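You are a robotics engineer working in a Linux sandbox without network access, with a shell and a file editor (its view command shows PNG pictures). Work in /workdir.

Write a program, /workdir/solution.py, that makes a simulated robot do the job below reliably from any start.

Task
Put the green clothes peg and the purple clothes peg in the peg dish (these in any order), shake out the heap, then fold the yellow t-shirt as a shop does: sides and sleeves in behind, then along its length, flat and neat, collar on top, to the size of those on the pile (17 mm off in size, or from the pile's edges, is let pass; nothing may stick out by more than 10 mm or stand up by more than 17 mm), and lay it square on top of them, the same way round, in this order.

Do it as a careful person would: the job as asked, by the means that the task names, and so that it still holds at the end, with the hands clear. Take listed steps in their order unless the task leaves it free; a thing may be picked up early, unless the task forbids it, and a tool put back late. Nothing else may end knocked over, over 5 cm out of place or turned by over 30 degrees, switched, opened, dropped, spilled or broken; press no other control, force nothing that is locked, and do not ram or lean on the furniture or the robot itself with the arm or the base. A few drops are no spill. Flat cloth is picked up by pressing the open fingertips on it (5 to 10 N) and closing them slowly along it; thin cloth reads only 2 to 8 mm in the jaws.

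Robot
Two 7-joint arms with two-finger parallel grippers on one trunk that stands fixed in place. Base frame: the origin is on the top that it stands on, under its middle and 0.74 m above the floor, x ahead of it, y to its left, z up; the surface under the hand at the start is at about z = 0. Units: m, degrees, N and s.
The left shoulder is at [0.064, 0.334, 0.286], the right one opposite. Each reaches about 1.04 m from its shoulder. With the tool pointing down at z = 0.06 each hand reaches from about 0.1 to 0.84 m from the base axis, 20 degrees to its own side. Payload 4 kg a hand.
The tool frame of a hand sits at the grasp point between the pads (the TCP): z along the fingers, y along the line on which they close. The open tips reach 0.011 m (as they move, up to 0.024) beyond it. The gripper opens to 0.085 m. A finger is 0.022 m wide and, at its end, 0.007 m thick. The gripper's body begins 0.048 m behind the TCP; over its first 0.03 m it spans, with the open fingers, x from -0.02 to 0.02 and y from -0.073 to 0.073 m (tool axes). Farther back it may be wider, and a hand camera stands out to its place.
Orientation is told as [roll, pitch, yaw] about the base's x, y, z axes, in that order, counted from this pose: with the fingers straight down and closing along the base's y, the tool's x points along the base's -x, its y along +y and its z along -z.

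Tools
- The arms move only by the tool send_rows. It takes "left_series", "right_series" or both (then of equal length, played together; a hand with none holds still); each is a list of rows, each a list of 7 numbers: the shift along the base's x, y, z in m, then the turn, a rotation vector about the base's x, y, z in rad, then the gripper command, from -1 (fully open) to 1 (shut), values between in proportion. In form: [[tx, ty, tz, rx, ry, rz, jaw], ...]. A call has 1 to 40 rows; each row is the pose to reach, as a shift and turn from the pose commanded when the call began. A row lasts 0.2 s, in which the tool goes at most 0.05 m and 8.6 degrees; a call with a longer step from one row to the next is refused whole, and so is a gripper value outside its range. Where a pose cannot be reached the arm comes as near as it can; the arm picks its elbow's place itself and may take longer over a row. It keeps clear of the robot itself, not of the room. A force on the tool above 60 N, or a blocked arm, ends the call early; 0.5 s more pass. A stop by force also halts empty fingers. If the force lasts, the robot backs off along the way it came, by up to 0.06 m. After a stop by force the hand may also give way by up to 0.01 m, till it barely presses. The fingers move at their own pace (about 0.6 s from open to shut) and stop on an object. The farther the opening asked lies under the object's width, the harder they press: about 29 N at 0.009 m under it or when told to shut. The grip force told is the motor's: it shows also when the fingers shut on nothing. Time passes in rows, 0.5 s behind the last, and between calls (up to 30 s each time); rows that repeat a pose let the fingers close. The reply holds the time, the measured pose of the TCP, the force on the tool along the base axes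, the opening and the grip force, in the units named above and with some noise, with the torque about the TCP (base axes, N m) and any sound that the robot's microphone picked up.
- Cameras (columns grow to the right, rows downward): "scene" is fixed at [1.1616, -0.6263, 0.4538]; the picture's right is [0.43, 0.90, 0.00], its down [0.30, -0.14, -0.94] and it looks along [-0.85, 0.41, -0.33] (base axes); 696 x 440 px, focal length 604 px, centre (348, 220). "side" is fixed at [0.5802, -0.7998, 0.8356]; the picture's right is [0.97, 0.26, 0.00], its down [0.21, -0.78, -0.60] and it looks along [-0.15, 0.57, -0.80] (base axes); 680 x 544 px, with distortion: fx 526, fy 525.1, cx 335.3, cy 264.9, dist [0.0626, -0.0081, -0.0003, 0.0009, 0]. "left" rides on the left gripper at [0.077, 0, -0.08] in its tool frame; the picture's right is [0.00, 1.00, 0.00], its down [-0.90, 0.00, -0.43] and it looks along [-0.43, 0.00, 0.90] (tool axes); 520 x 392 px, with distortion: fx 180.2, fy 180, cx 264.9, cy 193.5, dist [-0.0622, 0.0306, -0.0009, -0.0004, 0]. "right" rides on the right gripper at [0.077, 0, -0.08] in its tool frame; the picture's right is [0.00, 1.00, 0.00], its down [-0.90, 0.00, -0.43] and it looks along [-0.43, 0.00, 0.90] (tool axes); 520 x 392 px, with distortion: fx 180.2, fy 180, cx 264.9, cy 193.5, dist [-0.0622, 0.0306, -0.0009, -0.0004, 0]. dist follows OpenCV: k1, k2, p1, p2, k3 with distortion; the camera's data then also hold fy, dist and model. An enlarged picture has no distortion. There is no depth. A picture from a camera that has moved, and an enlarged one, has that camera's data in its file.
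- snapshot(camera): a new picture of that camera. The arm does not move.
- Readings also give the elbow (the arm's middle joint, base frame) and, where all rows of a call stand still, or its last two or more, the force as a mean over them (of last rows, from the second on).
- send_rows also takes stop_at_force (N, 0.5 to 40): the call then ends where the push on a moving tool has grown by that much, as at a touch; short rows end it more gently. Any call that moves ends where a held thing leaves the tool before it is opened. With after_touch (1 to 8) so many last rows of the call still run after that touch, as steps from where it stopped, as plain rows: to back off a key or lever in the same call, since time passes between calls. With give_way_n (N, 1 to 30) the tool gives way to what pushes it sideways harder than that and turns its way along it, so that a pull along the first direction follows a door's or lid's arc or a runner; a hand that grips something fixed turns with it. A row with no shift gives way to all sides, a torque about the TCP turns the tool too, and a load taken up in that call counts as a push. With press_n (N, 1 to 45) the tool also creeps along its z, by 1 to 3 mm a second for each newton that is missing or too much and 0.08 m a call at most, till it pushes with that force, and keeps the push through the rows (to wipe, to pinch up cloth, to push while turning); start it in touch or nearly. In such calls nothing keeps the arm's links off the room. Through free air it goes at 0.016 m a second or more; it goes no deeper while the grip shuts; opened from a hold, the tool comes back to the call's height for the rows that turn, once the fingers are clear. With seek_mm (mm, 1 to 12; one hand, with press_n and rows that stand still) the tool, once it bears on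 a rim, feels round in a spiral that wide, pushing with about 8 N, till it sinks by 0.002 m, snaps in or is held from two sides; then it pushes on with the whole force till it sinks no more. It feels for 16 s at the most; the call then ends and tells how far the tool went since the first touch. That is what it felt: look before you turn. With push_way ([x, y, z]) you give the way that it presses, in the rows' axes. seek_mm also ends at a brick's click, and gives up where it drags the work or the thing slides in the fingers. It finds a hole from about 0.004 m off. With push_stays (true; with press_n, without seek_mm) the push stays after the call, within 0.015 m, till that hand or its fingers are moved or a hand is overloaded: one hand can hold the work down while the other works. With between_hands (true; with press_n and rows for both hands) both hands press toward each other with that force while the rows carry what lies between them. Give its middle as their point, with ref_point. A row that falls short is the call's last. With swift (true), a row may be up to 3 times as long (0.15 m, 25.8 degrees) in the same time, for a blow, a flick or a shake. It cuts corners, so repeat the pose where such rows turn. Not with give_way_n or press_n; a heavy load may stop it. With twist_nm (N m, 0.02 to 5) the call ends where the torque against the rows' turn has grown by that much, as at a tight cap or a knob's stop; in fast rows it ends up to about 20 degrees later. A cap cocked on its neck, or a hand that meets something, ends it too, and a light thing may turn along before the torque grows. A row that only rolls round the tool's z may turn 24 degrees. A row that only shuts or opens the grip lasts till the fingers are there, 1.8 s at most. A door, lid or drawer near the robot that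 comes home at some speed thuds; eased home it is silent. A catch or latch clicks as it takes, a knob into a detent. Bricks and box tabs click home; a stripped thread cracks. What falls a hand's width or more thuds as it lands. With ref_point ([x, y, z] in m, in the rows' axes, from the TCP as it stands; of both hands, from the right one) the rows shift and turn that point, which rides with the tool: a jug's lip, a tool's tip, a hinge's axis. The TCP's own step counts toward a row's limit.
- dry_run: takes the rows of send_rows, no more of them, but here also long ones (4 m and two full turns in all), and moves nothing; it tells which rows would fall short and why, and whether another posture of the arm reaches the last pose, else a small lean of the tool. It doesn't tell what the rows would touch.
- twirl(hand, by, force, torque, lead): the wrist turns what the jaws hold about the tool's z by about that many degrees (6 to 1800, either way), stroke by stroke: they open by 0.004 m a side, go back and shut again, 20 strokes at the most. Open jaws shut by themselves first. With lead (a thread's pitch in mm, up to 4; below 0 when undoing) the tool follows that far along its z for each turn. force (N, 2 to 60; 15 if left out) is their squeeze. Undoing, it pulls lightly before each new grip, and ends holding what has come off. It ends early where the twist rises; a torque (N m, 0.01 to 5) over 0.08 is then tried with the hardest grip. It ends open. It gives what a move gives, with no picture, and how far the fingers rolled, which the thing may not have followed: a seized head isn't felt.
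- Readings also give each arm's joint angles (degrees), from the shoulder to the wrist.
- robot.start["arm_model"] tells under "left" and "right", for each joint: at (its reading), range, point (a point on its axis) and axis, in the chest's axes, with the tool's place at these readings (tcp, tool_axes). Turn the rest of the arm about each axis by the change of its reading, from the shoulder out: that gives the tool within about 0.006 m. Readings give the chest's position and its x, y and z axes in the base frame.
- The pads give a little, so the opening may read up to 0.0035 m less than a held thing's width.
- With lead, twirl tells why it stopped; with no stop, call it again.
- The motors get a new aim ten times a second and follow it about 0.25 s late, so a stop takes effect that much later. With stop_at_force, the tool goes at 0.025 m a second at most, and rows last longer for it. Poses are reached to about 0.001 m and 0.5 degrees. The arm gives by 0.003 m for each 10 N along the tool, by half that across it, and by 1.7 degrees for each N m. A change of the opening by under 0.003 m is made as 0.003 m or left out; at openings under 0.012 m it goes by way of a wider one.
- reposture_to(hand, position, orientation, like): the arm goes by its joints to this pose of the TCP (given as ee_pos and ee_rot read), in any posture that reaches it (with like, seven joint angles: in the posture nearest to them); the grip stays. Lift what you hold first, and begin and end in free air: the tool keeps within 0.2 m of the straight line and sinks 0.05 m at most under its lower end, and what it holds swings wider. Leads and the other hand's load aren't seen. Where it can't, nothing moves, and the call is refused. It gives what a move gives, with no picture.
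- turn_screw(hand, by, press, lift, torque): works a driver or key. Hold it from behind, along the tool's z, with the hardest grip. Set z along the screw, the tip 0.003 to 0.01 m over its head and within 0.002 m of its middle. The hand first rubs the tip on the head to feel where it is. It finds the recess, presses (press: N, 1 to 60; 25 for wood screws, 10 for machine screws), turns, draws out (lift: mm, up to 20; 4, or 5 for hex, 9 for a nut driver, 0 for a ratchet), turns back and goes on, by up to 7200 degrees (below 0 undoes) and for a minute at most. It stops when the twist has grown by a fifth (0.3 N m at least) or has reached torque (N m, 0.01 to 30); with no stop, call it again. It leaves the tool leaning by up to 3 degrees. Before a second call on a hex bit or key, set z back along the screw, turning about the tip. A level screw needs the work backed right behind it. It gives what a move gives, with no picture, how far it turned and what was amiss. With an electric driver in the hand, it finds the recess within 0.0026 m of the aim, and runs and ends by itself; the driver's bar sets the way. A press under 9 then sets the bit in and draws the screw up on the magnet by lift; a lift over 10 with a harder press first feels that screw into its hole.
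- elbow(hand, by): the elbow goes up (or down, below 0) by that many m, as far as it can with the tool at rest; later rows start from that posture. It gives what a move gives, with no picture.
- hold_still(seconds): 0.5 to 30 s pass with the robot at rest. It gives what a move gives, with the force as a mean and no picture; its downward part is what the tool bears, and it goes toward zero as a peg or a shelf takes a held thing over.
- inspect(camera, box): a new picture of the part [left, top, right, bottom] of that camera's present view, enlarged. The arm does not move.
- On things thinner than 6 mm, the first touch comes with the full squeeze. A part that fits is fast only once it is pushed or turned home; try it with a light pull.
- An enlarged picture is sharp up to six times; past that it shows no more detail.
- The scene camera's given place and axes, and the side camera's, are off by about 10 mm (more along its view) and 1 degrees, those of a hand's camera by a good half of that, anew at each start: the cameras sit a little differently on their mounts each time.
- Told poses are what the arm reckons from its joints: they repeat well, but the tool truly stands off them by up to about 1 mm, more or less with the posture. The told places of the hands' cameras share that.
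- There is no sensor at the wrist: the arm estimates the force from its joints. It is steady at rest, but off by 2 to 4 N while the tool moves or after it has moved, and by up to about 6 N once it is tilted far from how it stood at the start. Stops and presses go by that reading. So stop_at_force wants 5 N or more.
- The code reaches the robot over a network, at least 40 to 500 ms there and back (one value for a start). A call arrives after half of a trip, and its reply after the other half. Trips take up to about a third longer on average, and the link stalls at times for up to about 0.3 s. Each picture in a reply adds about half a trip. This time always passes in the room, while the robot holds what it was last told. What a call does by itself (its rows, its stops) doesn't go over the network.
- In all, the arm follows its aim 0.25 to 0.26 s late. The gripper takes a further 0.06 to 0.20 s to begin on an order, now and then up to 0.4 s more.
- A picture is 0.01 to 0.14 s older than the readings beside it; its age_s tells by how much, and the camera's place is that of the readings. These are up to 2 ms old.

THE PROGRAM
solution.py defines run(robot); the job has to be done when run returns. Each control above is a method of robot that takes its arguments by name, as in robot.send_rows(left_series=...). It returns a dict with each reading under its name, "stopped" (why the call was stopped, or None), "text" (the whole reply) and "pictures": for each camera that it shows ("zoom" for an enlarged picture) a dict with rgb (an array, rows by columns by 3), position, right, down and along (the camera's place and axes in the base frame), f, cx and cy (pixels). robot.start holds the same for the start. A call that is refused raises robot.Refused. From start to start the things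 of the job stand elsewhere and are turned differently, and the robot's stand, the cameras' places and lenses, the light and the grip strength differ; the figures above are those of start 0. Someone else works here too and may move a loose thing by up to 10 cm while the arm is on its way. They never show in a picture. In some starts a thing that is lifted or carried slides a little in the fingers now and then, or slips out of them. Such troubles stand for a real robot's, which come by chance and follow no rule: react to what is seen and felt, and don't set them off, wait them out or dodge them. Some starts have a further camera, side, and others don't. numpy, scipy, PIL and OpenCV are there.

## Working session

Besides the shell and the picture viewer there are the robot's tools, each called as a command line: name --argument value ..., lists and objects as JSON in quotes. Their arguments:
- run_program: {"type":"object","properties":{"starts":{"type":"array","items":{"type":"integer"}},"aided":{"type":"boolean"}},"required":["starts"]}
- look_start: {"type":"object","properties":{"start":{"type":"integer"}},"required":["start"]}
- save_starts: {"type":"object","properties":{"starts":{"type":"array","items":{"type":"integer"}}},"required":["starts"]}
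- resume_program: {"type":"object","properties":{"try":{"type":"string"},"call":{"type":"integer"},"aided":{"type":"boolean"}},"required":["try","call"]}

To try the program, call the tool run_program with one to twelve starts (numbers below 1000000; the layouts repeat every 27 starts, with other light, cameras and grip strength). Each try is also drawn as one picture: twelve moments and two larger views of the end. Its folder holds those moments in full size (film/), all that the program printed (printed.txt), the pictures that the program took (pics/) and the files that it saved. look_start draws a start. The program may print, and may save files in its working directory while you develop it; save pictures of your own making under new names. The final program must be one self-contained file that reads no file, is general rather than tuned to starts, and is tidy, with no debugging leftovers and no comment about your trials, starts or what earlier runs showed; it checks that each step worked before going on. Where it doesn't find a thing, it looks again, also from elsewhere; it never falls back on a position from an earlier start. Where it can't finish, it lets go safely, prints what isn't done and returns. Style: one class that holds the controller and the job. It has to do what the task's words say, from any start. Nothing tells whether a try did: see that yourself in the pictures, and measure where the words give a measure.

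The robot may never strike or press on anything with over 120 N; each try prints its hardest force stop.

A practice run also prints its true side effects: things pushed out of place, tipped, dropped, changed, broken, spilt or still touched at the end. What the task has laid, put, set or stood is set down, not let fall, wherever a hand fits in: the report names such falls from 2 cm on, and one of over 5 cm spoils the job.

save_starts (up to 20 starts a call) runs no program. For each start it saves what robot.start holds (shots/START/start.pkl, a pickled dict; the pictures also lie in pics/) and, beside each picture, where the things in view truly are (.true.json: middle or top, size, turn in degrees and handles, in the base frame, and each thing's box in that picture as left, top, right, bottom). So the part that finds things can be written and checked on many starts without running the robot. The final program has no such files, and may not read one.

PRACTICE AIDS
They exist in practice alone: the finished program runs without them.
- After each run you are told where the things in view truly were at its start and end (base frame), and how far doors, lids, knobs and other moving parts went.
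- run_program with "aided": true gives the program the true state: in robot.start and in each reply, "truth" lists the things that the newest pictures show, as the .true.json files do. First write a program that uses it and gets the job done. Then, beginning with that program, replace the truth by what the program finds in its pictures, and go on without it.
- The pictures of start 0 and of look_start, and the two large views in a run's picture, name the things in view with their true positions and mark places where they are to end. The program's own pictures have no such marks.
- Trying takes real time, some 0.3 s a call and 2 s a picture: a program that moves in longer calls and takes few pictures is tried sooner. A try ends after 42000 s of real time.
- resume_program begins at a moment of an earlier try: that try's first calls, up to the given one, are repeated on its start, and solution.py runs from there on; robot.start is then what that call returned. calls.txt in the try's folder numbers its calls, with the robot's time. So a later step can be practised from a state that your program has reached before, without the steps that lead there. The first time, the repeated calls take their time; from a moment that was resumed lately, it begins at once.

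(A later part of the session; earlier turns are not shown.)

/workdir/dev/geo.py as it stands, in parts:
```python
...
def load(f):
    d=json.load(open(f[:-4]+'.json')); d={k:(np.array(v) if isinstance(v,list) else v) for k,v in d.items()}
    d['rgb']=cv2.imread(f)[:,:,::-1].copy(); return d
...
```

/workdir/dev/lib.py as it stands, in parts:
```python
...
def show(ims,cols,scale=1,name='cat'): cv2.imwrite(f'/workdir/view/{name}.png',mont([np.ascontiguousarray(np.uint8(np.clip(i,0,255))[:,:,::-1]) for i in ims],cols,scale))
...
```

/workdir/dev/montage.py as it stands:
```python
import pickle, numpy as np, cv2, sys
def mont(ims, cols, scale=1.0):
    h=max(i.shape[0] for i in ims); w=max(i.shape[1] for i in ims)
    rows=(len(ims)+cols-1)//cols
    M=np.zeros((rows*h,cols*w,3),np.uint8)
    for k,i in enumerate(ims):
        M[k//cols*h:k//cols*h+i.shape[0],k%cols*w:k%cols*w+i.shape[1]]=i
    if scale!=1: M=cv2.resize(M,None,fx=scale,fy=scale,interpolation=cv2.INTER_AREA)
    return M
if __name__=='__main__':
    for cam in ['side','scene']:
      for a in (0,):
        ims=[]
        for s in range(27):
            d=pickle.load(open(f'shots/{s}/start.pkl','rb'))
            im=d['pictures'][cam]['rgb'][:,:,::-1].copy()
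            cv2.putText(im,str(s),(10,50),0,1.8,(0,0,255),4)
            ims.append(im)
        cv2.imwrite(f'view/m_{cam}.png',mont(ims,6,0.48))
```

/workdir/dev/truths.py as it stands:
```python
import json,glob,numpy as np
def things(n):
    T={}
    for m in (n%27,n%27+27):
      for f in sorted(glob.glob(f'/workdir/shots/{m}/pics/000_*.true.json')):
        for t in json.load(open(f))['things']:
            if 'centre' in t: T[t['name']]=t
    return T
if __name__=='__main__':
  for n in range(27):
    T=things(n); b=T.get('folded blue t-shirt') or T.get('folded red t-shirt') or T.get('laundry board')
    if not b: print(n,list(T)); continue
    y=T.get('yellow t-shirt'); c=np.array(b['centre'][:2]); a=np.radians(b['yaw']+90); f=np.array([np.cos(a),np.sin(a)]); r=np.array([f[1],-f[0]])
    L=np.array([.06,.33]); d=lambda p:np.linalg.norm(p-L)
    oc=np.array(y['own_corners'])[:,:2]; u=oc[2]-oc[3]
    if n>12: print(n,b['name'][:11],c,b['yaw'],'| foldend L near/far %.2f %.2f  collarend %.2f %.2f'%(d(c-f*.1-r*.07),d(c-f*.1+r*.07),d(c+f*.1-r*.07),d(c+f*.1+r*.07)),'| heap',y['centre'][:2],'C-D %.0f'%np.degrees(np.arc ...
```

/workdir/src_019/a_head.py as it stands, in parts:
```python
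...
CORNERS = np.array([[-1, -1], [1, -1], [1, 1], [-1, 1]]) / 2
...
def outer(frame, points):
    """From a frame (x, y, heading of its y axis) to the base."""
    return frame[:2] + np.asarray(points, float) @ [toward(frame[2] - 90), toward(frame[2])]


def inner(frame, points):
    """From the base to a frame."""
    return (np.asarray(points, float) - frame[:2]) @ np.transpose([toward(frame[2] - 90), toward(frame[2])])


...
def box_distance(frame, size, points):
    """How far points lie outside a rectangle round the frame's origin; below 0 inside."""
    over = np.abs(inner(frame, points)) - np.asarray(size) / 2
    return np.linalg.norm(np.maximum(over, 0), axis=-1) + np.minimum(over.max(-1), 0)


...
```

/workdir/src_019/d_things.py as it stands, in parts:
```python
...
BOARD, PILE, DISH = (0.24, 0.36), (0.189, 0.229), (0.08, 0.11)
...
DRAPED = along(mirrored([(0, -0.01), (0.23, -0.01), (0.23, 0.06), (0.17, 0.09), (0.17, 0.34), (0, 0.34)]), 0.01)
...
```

```bash
cd /workdir; cat dev/mock.py dev/layouts.py dev/lib.py; ls; ls dev; ls tries 2>/dev/null | tail -20
```

```text
"""whole cloth flow on a kinematic stand-in with ideal outlines"""
from layouts import *
from fake import Fake
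import io
HEAP=np.array([(-.014,-.02),(0.01,-.022),(.03,.0),(.04,-.07),(.12,-.075),(.16,-.06),(.17,-.012),(.218,-.01),(.214,.03),(.20,.07),(.16,.06),(.12,.11),(.06,.09),(.01,.04),(-.012,.02),(-.014,-.02)])
def clipx(P,lo,hi): return np.c_[np.clip(P[:,0],lo,hi),P[:,1]]
def ol(P,j):
    cells=raster(P.mean(0),.45,.001); m=np.zeros(cells.shape[:2],'u1'); cv2.fillPoly(m,[np.int32((P-cells[0,0])*1000)],1); return outline_of(largest((m>0)&j.on_counter(cells,-.012)),cells)
class Mock(ShirtFolder):
    def dev_start(s): s.variant=0; s.notes=[]; s.polys=[]; s.worst=0
    def say(s,*a): s.notes.append(a)
    def say_move(s,hands,short,n): pass
    def move(s,path,*a,**k):
        full=[dict(s.at)]
        for p in path: full.append({**full[-1],**p})
        e=strain(full).max()
        if e>0.018:
            import inspect; D=between(full); A={h:arm_model(h,np.array([d[h] for d in D])) for h in HANDS}; o=overlap(A['left'][1],A['right'][1]); q=(A['left'][0]+A['right'][0]+o).argmax()
            s.notes.append(('STRAIN',inspect.stack()[1].function,'%d/%d l%.0f r%.0f o%.0f'%(q,len(D),A['left'][0][q]*1e3,A['right'][0][q]*1e3,o[q]*1e3)))
            if os.environ.get('V'): print(s.notes[-1],D[q])
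        return super().move(path,*a,**k)
    def keep(s): pass
    def dev_shot(s,*a): pass
    def dev_frame(s,*a): pass
    def dev_stereo(s,*a): pass
    def find(s,*a): pass
    def picture(s,*a): pass
    def holds_cloth(s,h): return True
    def pinch(s,path,grips,*a): s.grips=grips; return super().pinch(path,grips,*a)
    def lies_as_seen(s,*a): return True
    def release(s,hands,way,z,*a):
        super().release(hands,way,z,*a)
        if a==(0.018,): s.P=outer(s.pile,CORNERS*PILE)
    def see_shirt(s,half,z=0): s.look(s.places['yellow'],half); o=ol(s.P,s); s.polys.append(s.P); return o,(stretch_between(o,*s.hem) if s.hem is not None else None),s.up
    def knob(s,a,b): return b
    def check_pile(s): pass
    def draw_out(s,step,path,site):
        super().draw_out(step,path,site); shake=step is DRAPE
        if shake: s.P=outer(site,DRAPED); s.hem=outer(site,[(.17,.32),(-.17,.32)]); s.up=bool(np.linalg.norm(s.grips[0][:2])>np.linalg.norm(s.grips[1][:2]))
        else: s.F=moved(site,0,-INSET); s.P=outer(s.F,SHIRT); s.hem=None; s.up=False; s.n=[]
        return True
    def slide(s,path):
        super().slide(path); _,_,a,b=[n for n in s.notes if n[0]=='slide'][-1]; s.P=outer(b,inner(a,s.P)); s.F=moved(b,*inner(a,s.F[:2]),s.F[2]-a[2])
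    def fetch(s,o,goal):
        p=s.places['yellow']; super().fetch(o,goal); d=(s.places['yellow']-p)*2; k=np.linalg.norm(s.P-s.grips[0][:2],axis=1)<.05; s.P=s.P+d*k[:,None]
    def fold(s,grips,crease,*a):
        r=super().fold(grips,crease,*a); x,y=inner(s.F,crease)
        if r and y>.1: s.P=outer(s.F,PACKET)
        elif r: s.n.append(int(np.sign(x))); s.P=outer(s.F,folded_in(*s.n))
        return r
def work(n):
    j=layout(n); m=Mock(Fake(n%27)); m.variant=n//27%6
    for k in('counter','counter_size','board','pile','dish'): setattr(m,k,getattr(j,k))
    C,D=j.heap[2:]; m.P=outer(np.array([*D,heading(C-D)+90]),HEAP); m.hem=None; m.up=False; m.places={'yellow':(C+D)/2}; t=time.time()
    m.home()
    try: m.fold_shirt(); end='ok'
    except RuntimeError as e: end=str(e)
    out=[]
    for a in m.notes:
        if a[0]=='sites': out.append('S'+str([(float(c),int(s[2])) for c,s in a[1][:3]]))
        if a[0]=='lay': out.append('lay %.1f A%s'%(a[1],None if a[3] is None else int(a[3][2])))
        if a[0] in('fold','fetch'): out.append('%s %.1f'%a[:2])
        if a[0]=='slide': out.append('SLIDE %.1f'%a[1]+(' none' if a[3] is None else ' %dmm %ddeg'%(np.linalg.norm(outer(a[3],(0,.27))-outer(a[2],(0,.27)))*1e3,a[3][2]-a[2][2])))
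        if a[0]=='effort': out.append('e%.1f'%a[1])
        if a[0]=='packet': out.append('Z %.1f'%a[3])
        if a[0] in('STRAIN','REFUSED'): out.append('%s!%s'%a[1:3])
    print(n,int(j.counter[2]),end,'%.0fs'%(time.time()-t),'T%.0f'%m.robot.t,' | '.join(out),flush=True)
    cols=[(255,0,0),(255,160,0),(255,255,0),(0,255,0),(0,255,255),(255,0,255)]
    return cv2.resize(draw(j,[(p,cols[i%6]) for i,p in enumerate(m.polys[1:])],[],str(n)),None,fx=1,fy=1)
if __name__=='__main__':
    from multiprocessing import Pool
    ns=[int(a) for a in sys.argv[1:]] or range(27)
    show(Pool(2).map(work,ns,1),min(5,len(ns)),1.3)
"""approximate counters and true boards of all layouts, for offline planning"""
from lib import *
FAR={1:.675,3:.765,6:.68,7:.57,9:.665,10:.775,11:.675,12:.76,13:.855,17:.785,18:.785,21:.572,22:.785,23:.665,25:.655,26:.567}
TURN={0:(-45,.825,-.255),2:(-45,.915,-.455),15:(-45,.82,-.36),16:(-45,.78,-.27),19:(-45,.775,-.44),20:(-45,.77,-.40),4:(45,.845,-.38),5:(45,.82,-.51),8:(45,.885,-.39),14:(45,.79,-.40),24:(45,.865,-.51)}
def layout(n):
    n%=27; T=things(n); a,far,right=TURN.get(n) or (0,FAR[n],-.406)
    j=object.__new__(ShirtFolder); j.say=lambda *a:None
    far+=.015; j.counter=np.array([*(toward(a)*(far-.55)+toward(a+90)*(right+.4)),a]); j.counter_size=np.array([.82,1.1])
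    fr=lambda t:np.array([*t['centre'][:2],t['yaw']+90])
    b=T.get('laundry board'); p=T.get('folded blue t-shirt')
    j.board=fr(b) if b else moved(fr(p),0,-.051) if p else {13:np.array([.70,-.21,90.]),16:np.array([.30,-.46,48.])}[n]
    j.pile=moved(j.board,.002,.051); j.pile_size=np.array(PILE); j.dish=moved(j.board,.057,-.13,90)
    j.heap=np.array(T['yellow t-shirt']['own_corners'])[:,:2]; j.at={h:p.copy() for h,p in REST.items()}; j.places={}
    return j
def draw(j,polys,dots=(),label=''):
    im=np.full((260,300,3),40,'u1'); px=lambda P:np.int32(np.c_[150-np.array(P)[...,1].ravel()*190,215-np.array(P)[...,0].ravel()*190])
    cv2.fillPoly(im,[px(outer(j.counter,CORNERS*j.counter_size))],(130,130,130)); cv2.fillPoly(im,[px(outer(j.board,CORNERS*BOARD))],(120,70,30)); cv2.fillPoly(im,[px(outer(j.pile,CORNERS*PILE))],(50,120,255))
    for p in px([[0,0],[.06,.33],[.06,-.33]]): cv2.circle(im,p,9,(255,255,255),-1)
    for P,c in polys: cv2.polylines(im,[px(P)],True,c,1,cv2.LINE_AA)
    for P,c in dots:
        for p in px(P): cv2.circle(im,p,2,c,-1)
    cv2.putText(im,label,(3,14),0,.45,(255,255,255),1); return im
import sys,glob,json,os,pickle,time,numpy as np,cv2
sys.path.insert(0,'/workdir/dev')
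from geo import load
from truths import things
from montage import mont
exec(compile(''.join(open(f).read() for f in sorted(glob.glob('/workdir/src/*.py'))),'solution.py','exec'),globals())
np.set_printoptions(suppress=True,precision=3,linewidth=220)
def show(ims,cols,scale=1,name='cat'): cv2.imwrite(f'/workdir/view/{name}.png',mont([np.ascontiguousarray(np.uint8(np.clip(i,0,255))[:,:,::-1]) for i in ims],cols,scale))
def pics(run,kind=None):
    out=[];hand=None
    for f in sorted(glob.glob(f'/workdir/runs/{run}/pics/*.png')):
        k=f[:-4].split('_')[-1]
        if k in HANDS: hand=k
        if k in HANDS+('zoom',) and not f.split('/')[-1].startswith('000') and (kind is None or (k=='zoom')==(kind=='zoom')): out.append((f,hand))
    return out
def shot(fh,gap=OPEN): return {**load(fh[0]),'hand':fh[1],'gap':gap}
def job(run,k=0):
    j=object.__new__(ShirtFolder); fs=sorted(glob.glob(f'/workdir/runs/{run}/state_*.pkl'),key=lambda f:float(f.split('_')[-1][:-4])); vars(j).update(pickle.load(open(fs[k],'rb'))); j.say=lambda *a:None; return j
dev
pics
runs
shots
solution.py
src
src_012
src_013
src_014
src_015
src_016
src_017
src_019
start0
view
base.py
build.py
cat.py
core.py
e1.py
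e16.py
e17.py
e18.py
e18b.py
e18c.py
e2.py
e3.py
e4.py
ed.py
fake.py
fin.py
flips.py
geo.py
lacks.py
layouts.py
lg
lib.py
mock.py
mock1.py
montage.py
pinches.py
rev.py
room.py
sites.py
sol_e2.py
stacks.py
stacks2.py
stereo.py
tops.py
tr.py
truths.py
```

```bash
cd /workdir; cat src/y_dev.py; ls runs | tr '\n' ' '; ls runs/019_start80* ; cat dev/lg; cat dev/rev.py
```

```text
    def dev_start(self):  # DEV
        import time, os  # DEV
        self.t0, self.log, self.clock = time.time(), open('log.txt', 'w'), time.time  # DEV
        np.set_printoptions(suppress=True, precision=4, linewidth=250, legacy='1.25')  # DEV
        try: self.number = int(os.getcwd().split('start')[-1])  # DEV
        except ValueError: self.number = 0  # DEV
        self.variant = self.number // 27 % 6  # DEV
        self.has_side = 'side' in self.robot.start['pictures']  # DEV
        self.cams = {k: {a: b for a, b in v.items() if a != 'rgb'} for k, v in self.robot.start['pictures'].items() if k in ('side', 'scene')}  # DEV
    def knob(self, name, default):  # DEV
        return KNOBS[name][self.variant] if name in KNOBS else default  # DEV
    def say(self, *words):  # DEV
        print(f"[{self.clock() - self.t0:.0f}s t={self.reading['time']}]", *words, file=self.log, flush=True)  # DEV
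    def say_move(self, hands, short, n):  # DEV
        r = self.reading; import inspect  # DEV
        self.say('  ', inspect.stack()[2].function, n, *[f"{h[0]} {np.round(self.at[h], 3).tolist()} F{r[h + '_wrist_force']} g{r[h + '_finger_gap']} J{np.int32(r[h + '_joint angles']).tolist()}" for h in hands], *([ 'SHORT', (r['stopped'] or '')[:160], [r[h + '_ee_pos'] for h in hands], [l[:250] for l in r['text'].split('\n') if 'reach' in l or 'angles' in l]] if short else []))  # DEV
    def keep(self):  # DEV
        import pickle  # DEV
        pickle.dump({k: v for k, v in vars(self).items() if k not in ('robot', 'reading', 'log', 'clock', 't0', 'drawn', 'last')}, open(f"state_{self.reading['time']:.0f}.pkl", 'wb'))  # DEV
    def dev_shot(self, point, size, names=('side', 'scene')):  # DEV
        for name, c in self.cams.items():  # DEV
            if name not in names: continue  # DEV
            ray = (np.array(point) - c['position']) @ np.array([c['right'], c['down'], c['along']]).T  # DEV
            u, v, h = c['cx'] + c['f'] * ray[0] / ray[2], c['cy'] + c['f'] * ray[1] / ray[2], c['f'] * size / 2 / ray[2]  # DEV
            box = np.clip([u - h, v - 0.8 * h, u + h, v + 0.8 * h], 0, [2 * c['cx'] - 25, 2 * c['cy'] - 25] * 2)  # DEV
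            try: r = self.robot.inspect(camera=name, box=[int(k) for k in box])  # DEV
            except self.robot.Refused as e: self.say('no shot', e); continue  # DEV
            cv2.imwrite(f"v_{self.reading['time']:06.1f}_{name}.jpg", r['pictures']['zoom']['rgb'][..., ::-1])  # DEV
            truth = [t for t in r.get('truth') or [] if 'yellow' in str(t.get('name'))]  # DEV
            if truth and name == 'scene': self.say('TRUTH', {k: v for k, v in truth[0].items() if k not in ('name', 'box', 'boxes')})  # DEV
    def dev_view(self, colour, cells, outline):  # DEV
        self.drawn = np.ascontiguousarray(np.uint8(np.clip(colour * 110, 0, 255))[..., ::-1]), cells[0, 0], f"v_{self.reading['time']:06.1f}_a.jpg"; self.outline = outline  # DEV
        cv2.polylines(self.drawn[0], [np.int32((outline - cells[0, 0]) * 1000)], True, (0, 0, 255), 1); cv2.imwrite(self.drawn[2], self.drawn[0][::-1])  # DEV
        self.dev_shot([*self.places['yellow'], 0.03], 0.1 + np.ptp(outline, axis=0).max())  # DEV
    def dev_frame(self, frame, edge):  # DEV
        cv2.polylines(self.drawn[0], [np.int32((outer(frame, edge) - self.drawn[1]) * 1000)], True, (255, 255, 0), 1); cv2.imwrite(self.drawn[2], self.drawn[0][::-1])  # DEV
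    def dev_stereo(self, z):  # DEV
        import pickle  # DEV
        hand = self.last['hand']; cells = raster(self.places['yellow'], 0.2 if z > 0.015 else 0.28, 0.002); p = self.at[hand]  # DEV
        way = min((-1, 1), key=lambda k: arm_model(hand, changed(p, k * 0.07 * tool_axes(p)[:, 1])[None])[0][0])  # DEV
        self.move([{hand: changed(p, way * 0.07 * tool_axes(p)[:, 1])}])  # DEV
        pickle.dump(([self.last, self.picture(hand, cells, z)], self.fix[hand], self.outline, self.pile, z), open(f"stereo_{self.reading['time']:06.1f}.pkl", 'wb'))  # DEV
003_start1 004_start0 004_start13 004_start19 004_start2 004_start20 004_start21 004_start24 004_start26 004_start4 004_start5 004_start7 004_start8 005_start10 005_start118 005_start145 005_start37 005_start64 005_start91 006_start10 006_start118 006_start145 006_start37 006_start64 006_start91 007_start10 008_start37 009_start91 010_start91 011_start0 011_start20 011_start4 011_start7 012_start113 012_start16 012_start160 012_start49 012_start65 012_start94 013_start123 013_start157 013_start166 013_start34 013_start54 013_start98 014_start103 014_start121 014_start135 014_start179 014_start42 014_start70 015_start120 015_start140 015_start163 015_start196 015_start63 015_start85 016_start144 016_start190 016_start223 016_start27 016_start31 016_start48 017_start147 017_start29 017_start35 017_start47 017_start53 017_start55 018_start29 018_start47 018_start53 019_start30 019_start46 019_start56 019_start69 019_start74 019_start80 calls.txt
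film
film.png
log.txt
pics
printed.txt
solution.py
state_161.pkl
state_60.pkl
v_0161.4_a.jpg
v_0161.4_scene.jpg
v_0161.4_side.jpg
v_0204.6_scene.jpg
v_0204.6_side.jpg
#!/bin/bash
for r in "$@"; do echo "== $r"; grep -E -v '^\[[0-9]*s t=[0-9.]*\]    ' /workdir/runs/$r/log.txt | grep -E -v 'TRUTH|sites|calibr|survey|counter|\] (dish|pegs|put|pile)' | sed 's/array//g; s/  */ /g' | cut -c1-${W:-210}; grep SHORT /workdir/runs/$r/log.txt | sed 's/  */ /g' | cut -c1-420; done
"""rev.py run [kinds] [from] [to]: montage of the dev pictures of a try"""
import sys,glob,cv2,numpy as np
sys.path.insert(0,'/workdir/dev')
from montage import mont
def cell(f,w=400,h=330):
    im=cv2.imread(f)
    if f.endswith('_a.jpg'):
        b,g,r=np.moveaxis(np.int32(im),2,0); red=cv2.erode(np.uint8((b<.55*g)&(g>.66*r)&(g>50)),np.ones((9,9)))>0; y,x=np.nonzero(red)
        if len(x): cx,cy=(x.min()+x.max())//2,(y.min()+y.max())//2; r=max(np.ptp(x),np.ptp(y))//2+40; im=cv2.getRectSubPix(im,(int(2*r*w/h),int(2*r)),(float(cx),float(cy)))
    k=min(w/im.shape[1],h/im.shape[0]); im=cv2.resize(im,None,fx=k,fy=k,interpolation=cv2.INTER_AREA); out=np.zeros((h,w,3),'u1'); out[:im.shape[0],:im.shape[1]]=im[:h,:w]
    cv2.putText(out,f.split('/')[-2].split('start')[1]+' '+f.split('/')[-1][2:-4],(3,14),0,.5,(255,255,255),1); return out
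def files(run,kinds='a,side,scene',t0=0,t1=9999):
    return [f for f in sorted(glob.glob(f'/workdir/runs/{run}/v_*.jpg')) if f[:-4].split('_')[-1] in kinds.split(',') and float(t0)<=float(f.split('/')[-1].split('_')[1])<=float(t1)]
def out(fs,cols=4,w=400,h=330): cv2.imwrite('/workdir/view/cat.png',mont([cell(f,w,h) for f in fs],cols,1))
if __name__=='__main__':
    fs=[f for r in sys.argv[1].split(',') for f in files(r,*sys.argv[2:])]; print(len(fs)); out(fs,5 if len(fs)>16 else 4,*((360,300) if len(fs)>16 else (400,330)))
```

```bash
cd /workdir/dev; cat > drapes.py <<'E'
"""outlines after each drape, in the frame of its site"""
from lib import *
import re
out=[];allo=[]
for d in sorted(glob.glob('/workdir/runs/01[3-9]_*')+glob.glob('/workdir/runs/02*')):
    run=d.split('/')[-1]
    if not os.path.exists(d+'/log.txt'): continue
    L=open(d+'/log.txt').read().split('\n')
    st=sorted(glob.glob(d+'/state_*.pkl'),key=lambda f:float(f.split('_')[-1][:-4]))
    site=None
    for l in L:
        m=re.match(r'\[\d+s t=([\d.]+)\] lay .*\] \[([-\d. e]+)\]$',l)
        if m: site=np.array(m.group(2).split(),float)
        m=re.match(r'\[\d+s t=([\d.]+)\] span ([\d.]+)',l)
        if m and float(m.group(2))>.34 and site is not None:
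            t=float(m.group(1)); nxt=[f for f in st if float(f.split('_')[-1][:-4])>t]
            S=pickle.load(open(nxt[0] if nxt else st[-1],'rb'))
            o=inner(site,S['outline']); c=inner(site,outer(S['counter'],CORNERS*S['counter_size']))
            over=box_distance(S['counter'],S['counter_size'],outer(site,[(-.23,0),(.23,0),(0,0),(-.17,.34),(.17,.34)]))
            print(run,'span',m.group(2)[:5],'site',site,'over',over,'bbox',o.min(0) if nxt else None,o.max(0) if nxt else None)
            im=np.full((260,260,3),40,'u1'); px=lambda P:np.int32(np.c_[130+P[:,0]*350,200-P[:,1]*350])
            cv2.fillPoly(im,[px(c)],(120,120,120)); cv2.fillPoly(im,[px(inner(site,outer(S['board'],CORNERS*BOARD)))],(120,70,30))
            if nxt: cv2.fillPoly(im,[px(o)],(220,200,0))
            cv2.polylines(im,[px(DRAPED)],True,(255,0,0)); cv2.putText(im,run.replace('_start',' '),(3,14),0,.45,(255,255,255),1); out.append(im)
show(out,8,.8)
E
python3 drapes.py
```

```text
013_start123 span 0.479 site [   0.534    0.061 -120.   ] over [-0.033 -0.16  -0.096 -0.302 -0.339] bbox [-0.243 -0.048] [0.238 0.286]
013_start157 span 0.480 site [   0.461    0.231 -135.   ] over [-0.167 -0.013 -0.175 -0.286 -0.276] bbox [-0.246 -0.049] [0.235 0.288]
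013_start166 span 0.476 site [   0.384    0.201 -120.   ] over [-0.035 -0.36  -0.256 -0.002 -0.329] bbox [-0.242 -0.037] [0.234 0.294]
013_start34 span 0.48 site [0.202 0.18  0.   ] over [ 0.008 -0.364 -0.222 -0.047 -0.044] bbox [-0.236 -0.05 ] [0.238 0.289]
013_start54 span 0.48 site [   0.601    0.091 -135.   ] over [-0.07  -0.063 -0.067 -0.342 -0.404] bbox [-0.24  -0.051] [0.239 0.285]
013_start98 span 0.479 site [  0.43    0.368 -90.   ] over [-0.04  -0.056 -0.048 -0.218 -0.393] bbox [-0.238 -0.041] [0.244 0.293]
014_start103 span 0.480 site [  0.276   0.271 -60.   ] over [-0.02  -0.253 -0.137 -0.181 -0.305] bbox [-0.212 -0.041] [0.247 0.296]
014_start121 span 0.480 site [   0.423    0.134 -105.   ] over [-0.259 -0.21  -0.27  -0.18  -0.268] bbox [-0.217 -0.033] [0.25  0.299]
014_start135 span 0.48 site [   0.621    0.054 -150.   ] over [-0.147 -0.026 -0.086 -0.358 -0.37 ] bbox [-0.223 -0.032] [0.255 0.305]
014_start179 span 0.479 site [  0.43    0.368 -90.   ] over [-0.031 -0.039 -0.035 -0.19  -0.378] bbox [-0.221 -0.035] [0.248 0.297]
014_start42 span 0.479 site [   0.534    0.061 -120.   ] over [-0.023 -0.145 -0.084 -0.284 -0.356] bbox [-0.219 -0.033] [0.258 0.296]
014_start70 span 0.48 site [   0.591    0.031 -135.   ] over [-0.046 -0.074 -0.06  -0.182 -0.41 ] bbox [-0.193 -0.028] [0.27  0.298]
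015_start120 span 0.48 site [0.222 0.19  0.   ] over [ 0.007 -0.369 -0.223 -0.045 -0.216] bbox [-0.226 -0.046] [0.264 0.288]
015_start163 span 0.48 site [  0.381   0.039 135.   ] over [-0.289 -0.15  -0.311 -0.199 -0.007] bbox [-0.213 -0.033] [0.262 0.302]
015_start196 span 0.48 site [0.202 0.18  0.   ] over [ 0.01  -0.366 -0.22  -0.053 -0.093] bbox [-0.231 -0.039] [0.262 0.294]
015_start63 span 0.480 site [  0.324   0.019 120.   ] over [-0.291 -0.174 -0.37  -0.164 -0.012] bbox [-0.209 -0.04 ] [0.274 0.296]
015_start85 span 0.479 site [  0.116   0.103 -15.   ] over [-0.331 -0.248 -0.379 -0.158  0.001] bbox [-0.219 -0.02 ] [0.254 0.314]
016_start144 span 0.48 site [   0.697    0.188 -180.   ] over [-0.006  0.022 -0.01  -0.347 -0.045] bbox [-0.205 -0.   ] [0.211 0.284]
016_start190 span 0.480 site [   0.391    0.254 -135.   ] over [-0.132  0.012 -0.15  -0.317 -0.221] bbox [-0.191  0.149] [0.261 0.375]
016_start190 span 0.475 site [   0.391    0.254 -135.   ] over [-0.132  0.012 -0.15  -0.317 -0.221] bbox [-0.191  0.134] [0.244 0.285]
016_start223 span 0.48 site [0.203 0.188 0.   ] over [ 0.012 -0.36  -0.218 -0.045 -0.049] bbox [-0.234 -0.041] [0.254 0.293]
016_start27 span 0.477 site [   0.504    0.091 -135.   ] over [-0.143 -0.137 -0.14  -0.337 -0.342] bbox [-0.214 -0.025] [0.261 0.311]
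016_start31 span 0.48 site [  0.109   0.266 -45.   ] over [-0.333 -0.321 -0.347 -0.15  -0.148] bbox [-0.245  0.05 ] [0.235 0.361]
016_start48 span 0.48 site [0.141 0.212 0.   ] over [ 0.039 -0.315 -0.191 -0.021 -0.105] bbox [-0.209 -0.048] [0.269 0.288]
017_start147 span 0.480 site [0.278 0.2   0.   ] over [-0.045 -0.389 -0.275 -0.101 -0.18 ] bbox [-0.219 -0.045] [0.261 0.298]
017_start147 span 0.460 site [0.278 0.2   0.   ] over [-0.045 -0.389 -0.275 -0.101 -0.18 ] bbox [-0.204 -0.036] [0.247 0.237]
017_start147 span 0.480 site [0.278 0.2   0.   ] over [-0.045 -0.389 -0.275 -0.101 -0.18 ] bbox [-0.228 -0.052] [0.218 0.193]
017_start147 span 0.394 site [   0.667    0.251 -165.   ] over [-0.071  0.001 -0.134 -0.415 -0.149] bbox [-0.231 -0.053] [0.165 0.276]
017_start147 span 0.473 site [0.278 0.2   0.   ] over [-0.045 -0.389 -0.275 -0.101 -0.18 ] bbox [-0.208 -0.041] [0.277 0.232]
017_start29 span 0.480 site [   0.577    0.036 -150.   ] over [-0.132 -0.016 -0.074 -0.413 -0.36 ] bbox [-0.216 -0.028] [0.208 0.295]
017_start35 span 0.479 site [  0.277   0.265 -60.   ] over [-0.309 -0.396 -0.369  0.003 -0.086] bbox [-0.216 -0.02 ] [0.255 0.308]
017_start47 span 0.480 site [   0.529   -0.046 -135.   ] over [-0.013 -0.024 -0.019 -0.202 -0.363] bbox [-0.195 -0.025] [0.259 0.297]
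017_start47 span 0.376 site [   0.529   -0.046 -135.   ] over [-0.013 -0.024 -0.019 -0.202 -0.363] bbox [-0.219 -0.019] [0.179 0.284]
017_start47 span 0.428 site [   0.436   -0.01  -120.   ] over [ 0.004 -0.126 -0.061 -0.211 -0.374] bbox [-0.244 -0.041] [0.18  0.223]
017_start47 span 0.410 site [   0.436   -0.01  -120.   ] over [ 0.004 -0.126 -0.061 -0.211 -0.374] bbox [-0.176 -0.031] [0.254 0.301]
017_start47 span 0.468 site [   0.436   -0.01  -120.   ] over [ 0.004 -0.126 -0.061 -0.211 -0.374] bbox [-0.246 -0.048] [0.208 0.208]
017_start47 span 0.478 site [   0.436   -0.01  -120.   ] over [ 0.004 -0.126 -0.061 -0.211 -0.374] bbox [-0.165 -0.041] [0.284 0.258]
017_start47 span 0.480 site [   0.436   -0.01  -120.   ] over [ 0.004 -0.126 -0.061 -0.211 -0.374] bbox [-0.236 -0.036] [0.222 0.25 ]
017_start47 span 0.480 site [   0.436   -0.01  -120.   ] over [ 0.004 -0.126 -0.061 -0.211 -0.374] bbox [-0.179 -0.049] [0.278 0.194]
017_start47 span 0.480 site [   0.529   -0.046 -135.   ] over [-0.013 -0.024 -0.019 -0.202 -0.363] bbox [-0.271 -0.027] [0.215 0.262]
017_start53 span 0.480 site [   0.554    0.276 -165.   ] over [ 0.024  0.102 -0.038 -0.32  -0.047] bbox [-0.189 -0.021] [0.152 0.288]
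017_start55 span 0.48 site [  0.425   0.347 -90.   ] over [-0.029 -0.053 -0.053 -0.089 -0.393] bbox [-0.222 -0.044] [0.26  0.293]
019_start30 span 0.48 site [  0.424   0.367 -75.   ] over [ 0.021 -0.093 -0.036 -0.098 -0.407] bbox [-0.183 -0.034] [0.25  0.291]
019_start46 span 0.480 site [   0.516   -0.034 -135.   ] over [-0.012 -0.019 -0.016 -0.213 -0.358] bbox [-0.187 -0.028] [0.267 0.293]
019_start56 span 0.480 site [   0.552   -0.002 -150.   ] over [-0.129 -0.007 -0.068 -0.372 -0.351] bbox [-0.223 -0.032] [0.244 0.296]
019_start69 span 0.480 site [   0.529    0.091 -135.   ] over [-0.077 -0.082 -0.079 -0.389 -0.402] bbox [-0.208 -0.047] [0.268 0.284]
019_start74 span 0.355 site [   0.541   -0.059 -135.   ] over [-0.011 -0.019 -0.015 -0.178 -0.358] bbox [-0.176 -0.024] [0.202 0.329]
019_start80 span 0.48 site [   0.609    0.212 -180.   ] over [ 0.022  0.04   0.02  -0.318 -0.027] bbox None None
```

View /workdir/view/cat.png

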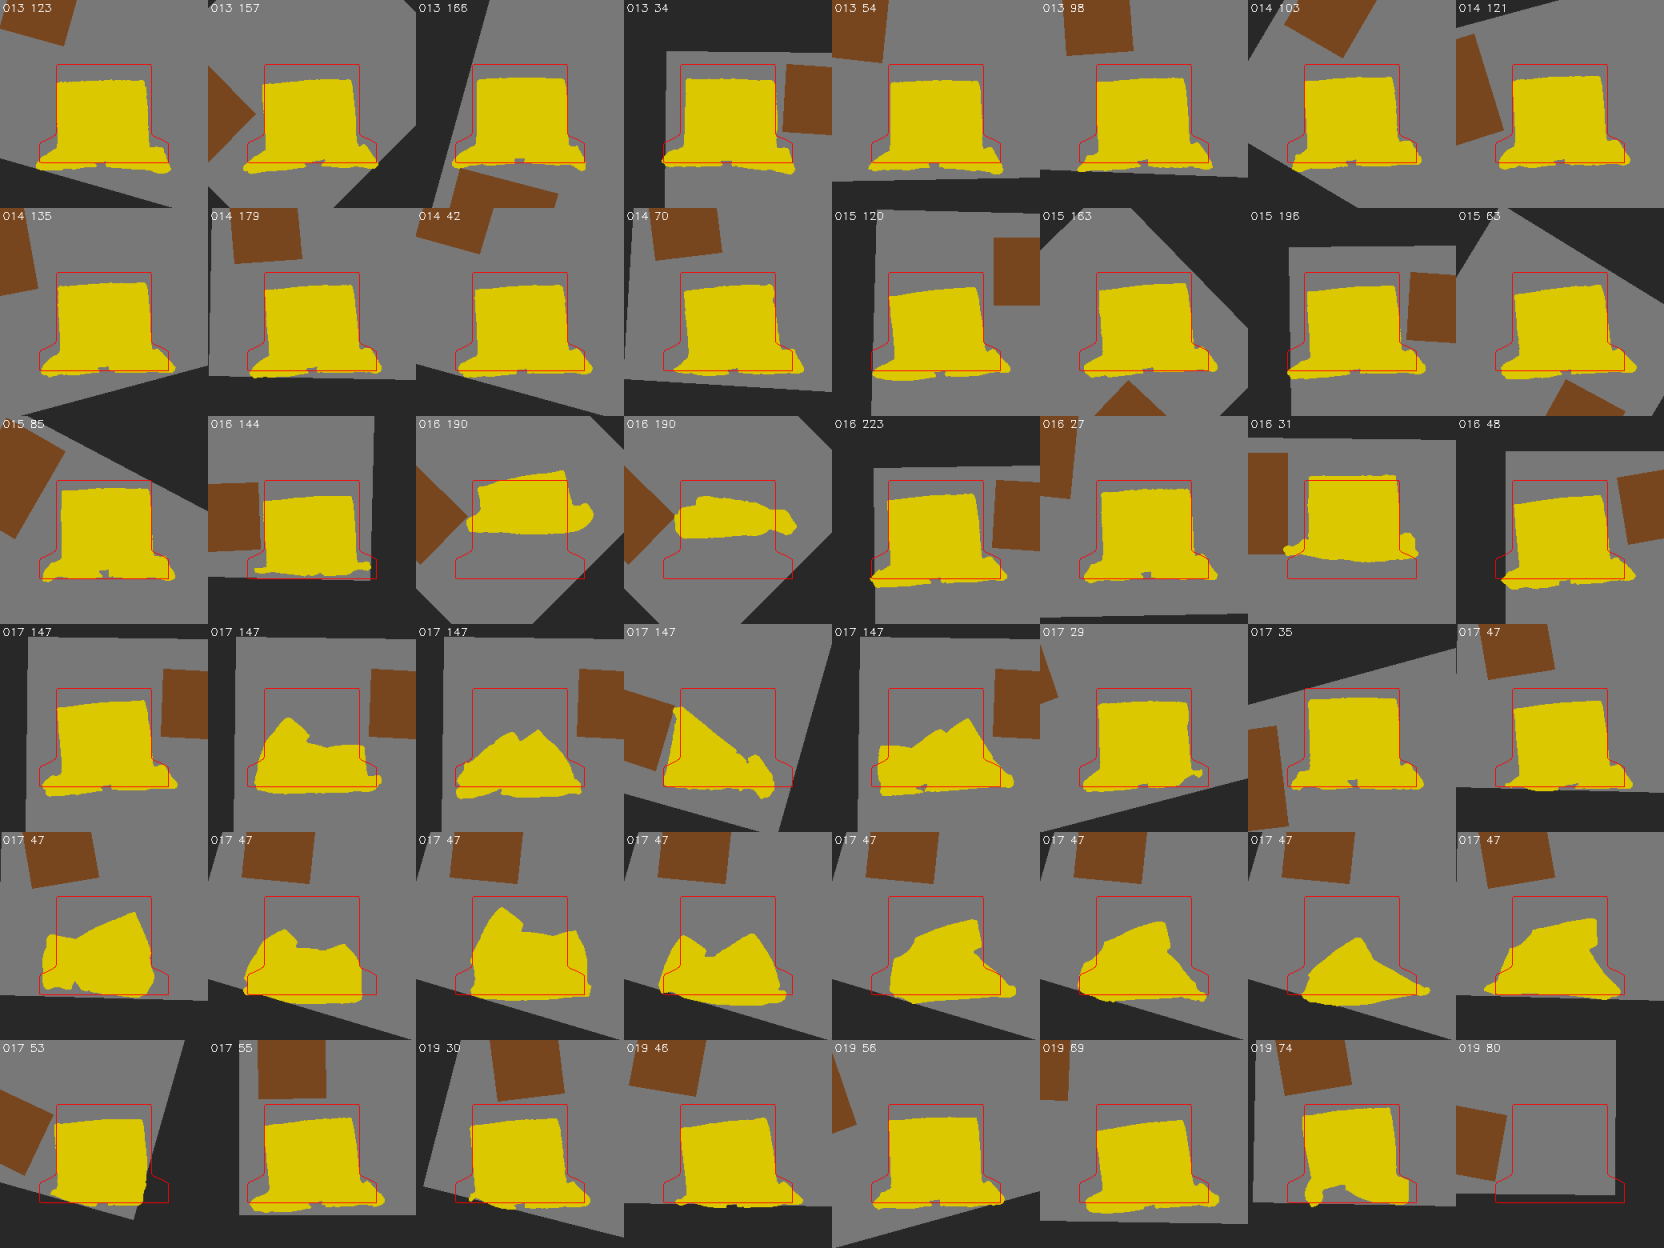

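```bash
cd /workdir/dev; cat ed.py; cat > real.py <<'E'
"""measured counters and boards by layout"""
from lib import *
def states():
    S={}
    for d in sorted(glob.glob('/workdir/runs/01[2-9]_*')+glob.glob('/workdir/runs/02*')):
        st=sorted(glob.glob(d+'/state_*.pkl'),key=lambda f:float(f.split('_')[-1][:-4]))
        if st:
            s=pickle.load(open(st[0],'rb'))
            if s.get('pile') is not None and s.get('counter') is not None: S.setdefault(int(d.split('start')[1])%27,[]).append((d.split('/')[-1],s))
    return S
if __name__=='__main__':
    S=states()
    for n in sorted(S):
        for r,s in S[n]:
            c=outer(s['counter'],CORNERS*s['counter_size']); print(n,r,s['counter'],s['counter_size'],s['pile'])
E
python3 real.py
```

```text
import re
D='/workdir/src/d_things.py'; F='/workdir/src/f_cloth.py'; B='/workdir/src/b_arms.py'; J='/workdir/src/e_job.py'; Z='/workdir/src/z_run.py'; Y='/workdir/src/y_dev.py'; V='/workdir/src/c_vision.py'
def sub(f,a,b,n=1):
    s=open(f).read(); assert a in s,(f,a); open(f,'w').write(s.replace(a,b) if n==0 else s.replace(a,b,n))
def cut(f,a,b,new):
    s=open(f).read(); i=s.index(a); j=s.index(b,i) if b else len(s); open(f,'w').write(s[:i]+new+s[j:])
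def knobs(text):
    s=open(Z).read(); open(Z,'w').write(re.sub(r'KNOBS = .*','KNOBS = dict('+text+')  # DEV',s))
0 013_start54 [  0.299  -0.091 135.881] [0.814 1.193] [ 0.478 -0.457 40.1  ]
0 014_start135 [  0.277  -0.063 135.148] [0.823 1.189] [ 0.481 -0.458 40.169]
0 016_start27 [  0.27   -0.058 135.797] [0.819 1.204] [ 0.48  -0.459 40.102]
1 015_start163 [  0.255  -0.003 179.31 ] [0.82  0.872] [ 0.497 -0.145 91.817]
1 016_start190 [  0.248  -0.01  180.   ] [0.828 0.876] [ 0.497 -0.147 91.755]
1 017_start55 [  0.26   -0.009 180.   ] [0.818 0.848] [ 0.497 -0.147 91.72 ]
2 017_start29 [  0.283  -0.172 134.694] [0.859 1.198] [ 0.467 -0.562 50.288]
2 019_start56 [  0.262  -0.191 135.358] [0.813 1.195] [ 0.467 -0.561 50.394]
3 019_start30 [ 0.292 -0.01   0.674] [0.822 0.967] [  0.531  -0.118 113.297]
4 013_start166 [ 0.162  0.211 44.526] [0.838 1.12 ] [  0.496   0.376 135.752]
4 015_start85 [ 0.172  0.208 47.203] [0.818 1.134] [  0.495   0.378 136.058]
4 016_start31 [ 0.163  0.22  44.668] [0.835 1.115] [  0.495   0.375 135.847]
5 012_start113 [ 0.258  0.104 45.462] [0.81  1.153] [  0.624   0.306 132.884]
5 015_start140 [ 0.276  0.125 45.279] [0.812 1.188] [  0.626   0.305 132.711]
7 013_start34 [ 0.212 -0.012 89.493] [0.747 0.827] [ 0.417 -0.141 87.074]
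7 015_start196 [ 0.235 -0.01  90.503] [0.799 0.82 ] [ 0.417 -0.141 86.979]
7 016_start223 [ 0.217 -0.009 90.591] [0.749 0.83 ] [ 0.418 -0.141 87.041]
8 017_start35 [ 0.198  0.247 45.223] [0.826 1.213] [  0.574   0.477 128.371]
9 015_start63 [  0.265   0.001 178.458] [0.821 0.857] [ 0.487 -0.121 92.433]
9 016_start144 [  0.27   -0.003 178.907] [0.813 0.867] [ 0.488 -0.12  92.738]
11 012_start65 [  0.245  -0.011 179.591] [0.83 0.87] [ 0.52  -0.154 87.196]
12 015_start120 [  0.304   0.    178.727] [0.822 0.948] [ 0.566 -0.135 89.803]
12 017_start147 [  0.322   0.028 179.329] [0.894 0.95 ] [ 0.563 -0.139 89.471]
13 012_start94 [  0.354  -0.006 179.441] [0.813 1.037] [ 0.71  -0.135 93.73 ]
13 014_start121 [  0.368  -0.007 180.   ] [0.822 1.072] [ 0.712 -0.134 93.877]
15 013_start123 [  0.29   -0.13  133.943] [0.809 1.183] [ 0.458 -0.531 44.713]
15 014_start42 [  0.273  -0.134 134.578] [0.814 1.166] [ 0.457 -0.53  44.777]
15 019_start69 [  0.277  -0.127 134.363] [0.824 1.165] [ 0.457 -0.53  44.76 ]
16 012_start16 [  0.202  -0.092 132.78 ] [0.79  1.035] [ 0.333 -0.439 51.779]
16 014_start70 [  0.223  -0.092 131.512] [0.834 1.047] [ 0.335 -0.441 51.813]
17 013_start98 [  0.328   0.001 177.987] [0.836 0.978] [ 0.596 -0.131 94.924]
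17 014_start179 [  0.308  -0.006 178.983] [0.823 0.963] [ 0.596 -0.131 94.698]
19 019_start46 [  0.129  -0.2   134.204] [0.819 1.077] [ 0.3   -0.551 36.143]
20 017_start47 [  0.138  -0.196 133.597] [0.81  1.083] [ 0.274 -0.527 55.636]
20 019_start74 [  0.136  -0.203 133.983] [0.813 1.063] [ 0.272 -0.527 55.714]
21 016_start48 [ 0.206 -0.01  90.   ] [0.76  0.828] [ 0.392 -0.129 99.796]
22 012_start49 [  0.321  -0.003 179.558] [0.825 0.994] [ 0.606 -0.148 89.653]
22 013_start157 [  0.307  -0.005 180.   ] [0.822 0.966] [ 0.607 -0.146 89.954]
22 014_start103 [  0.298  -0.003 179.641] [0.821 0.952] [ 0.606 -0.146 90.161]
25 012_start160 [ 0.258 -0.008  0.605] [0.821 0.849] [ 0.498 -0.154 86.182]
26 017_start53 [ 0.214 -0.007 89.293] [0.75  0.811] [ 0.404 -0.128 81.112]
26 019_start80 [ 0.216 -0.    89.597] [0.743 0.82 ] [ 0.402 -0.127 80.945]
```

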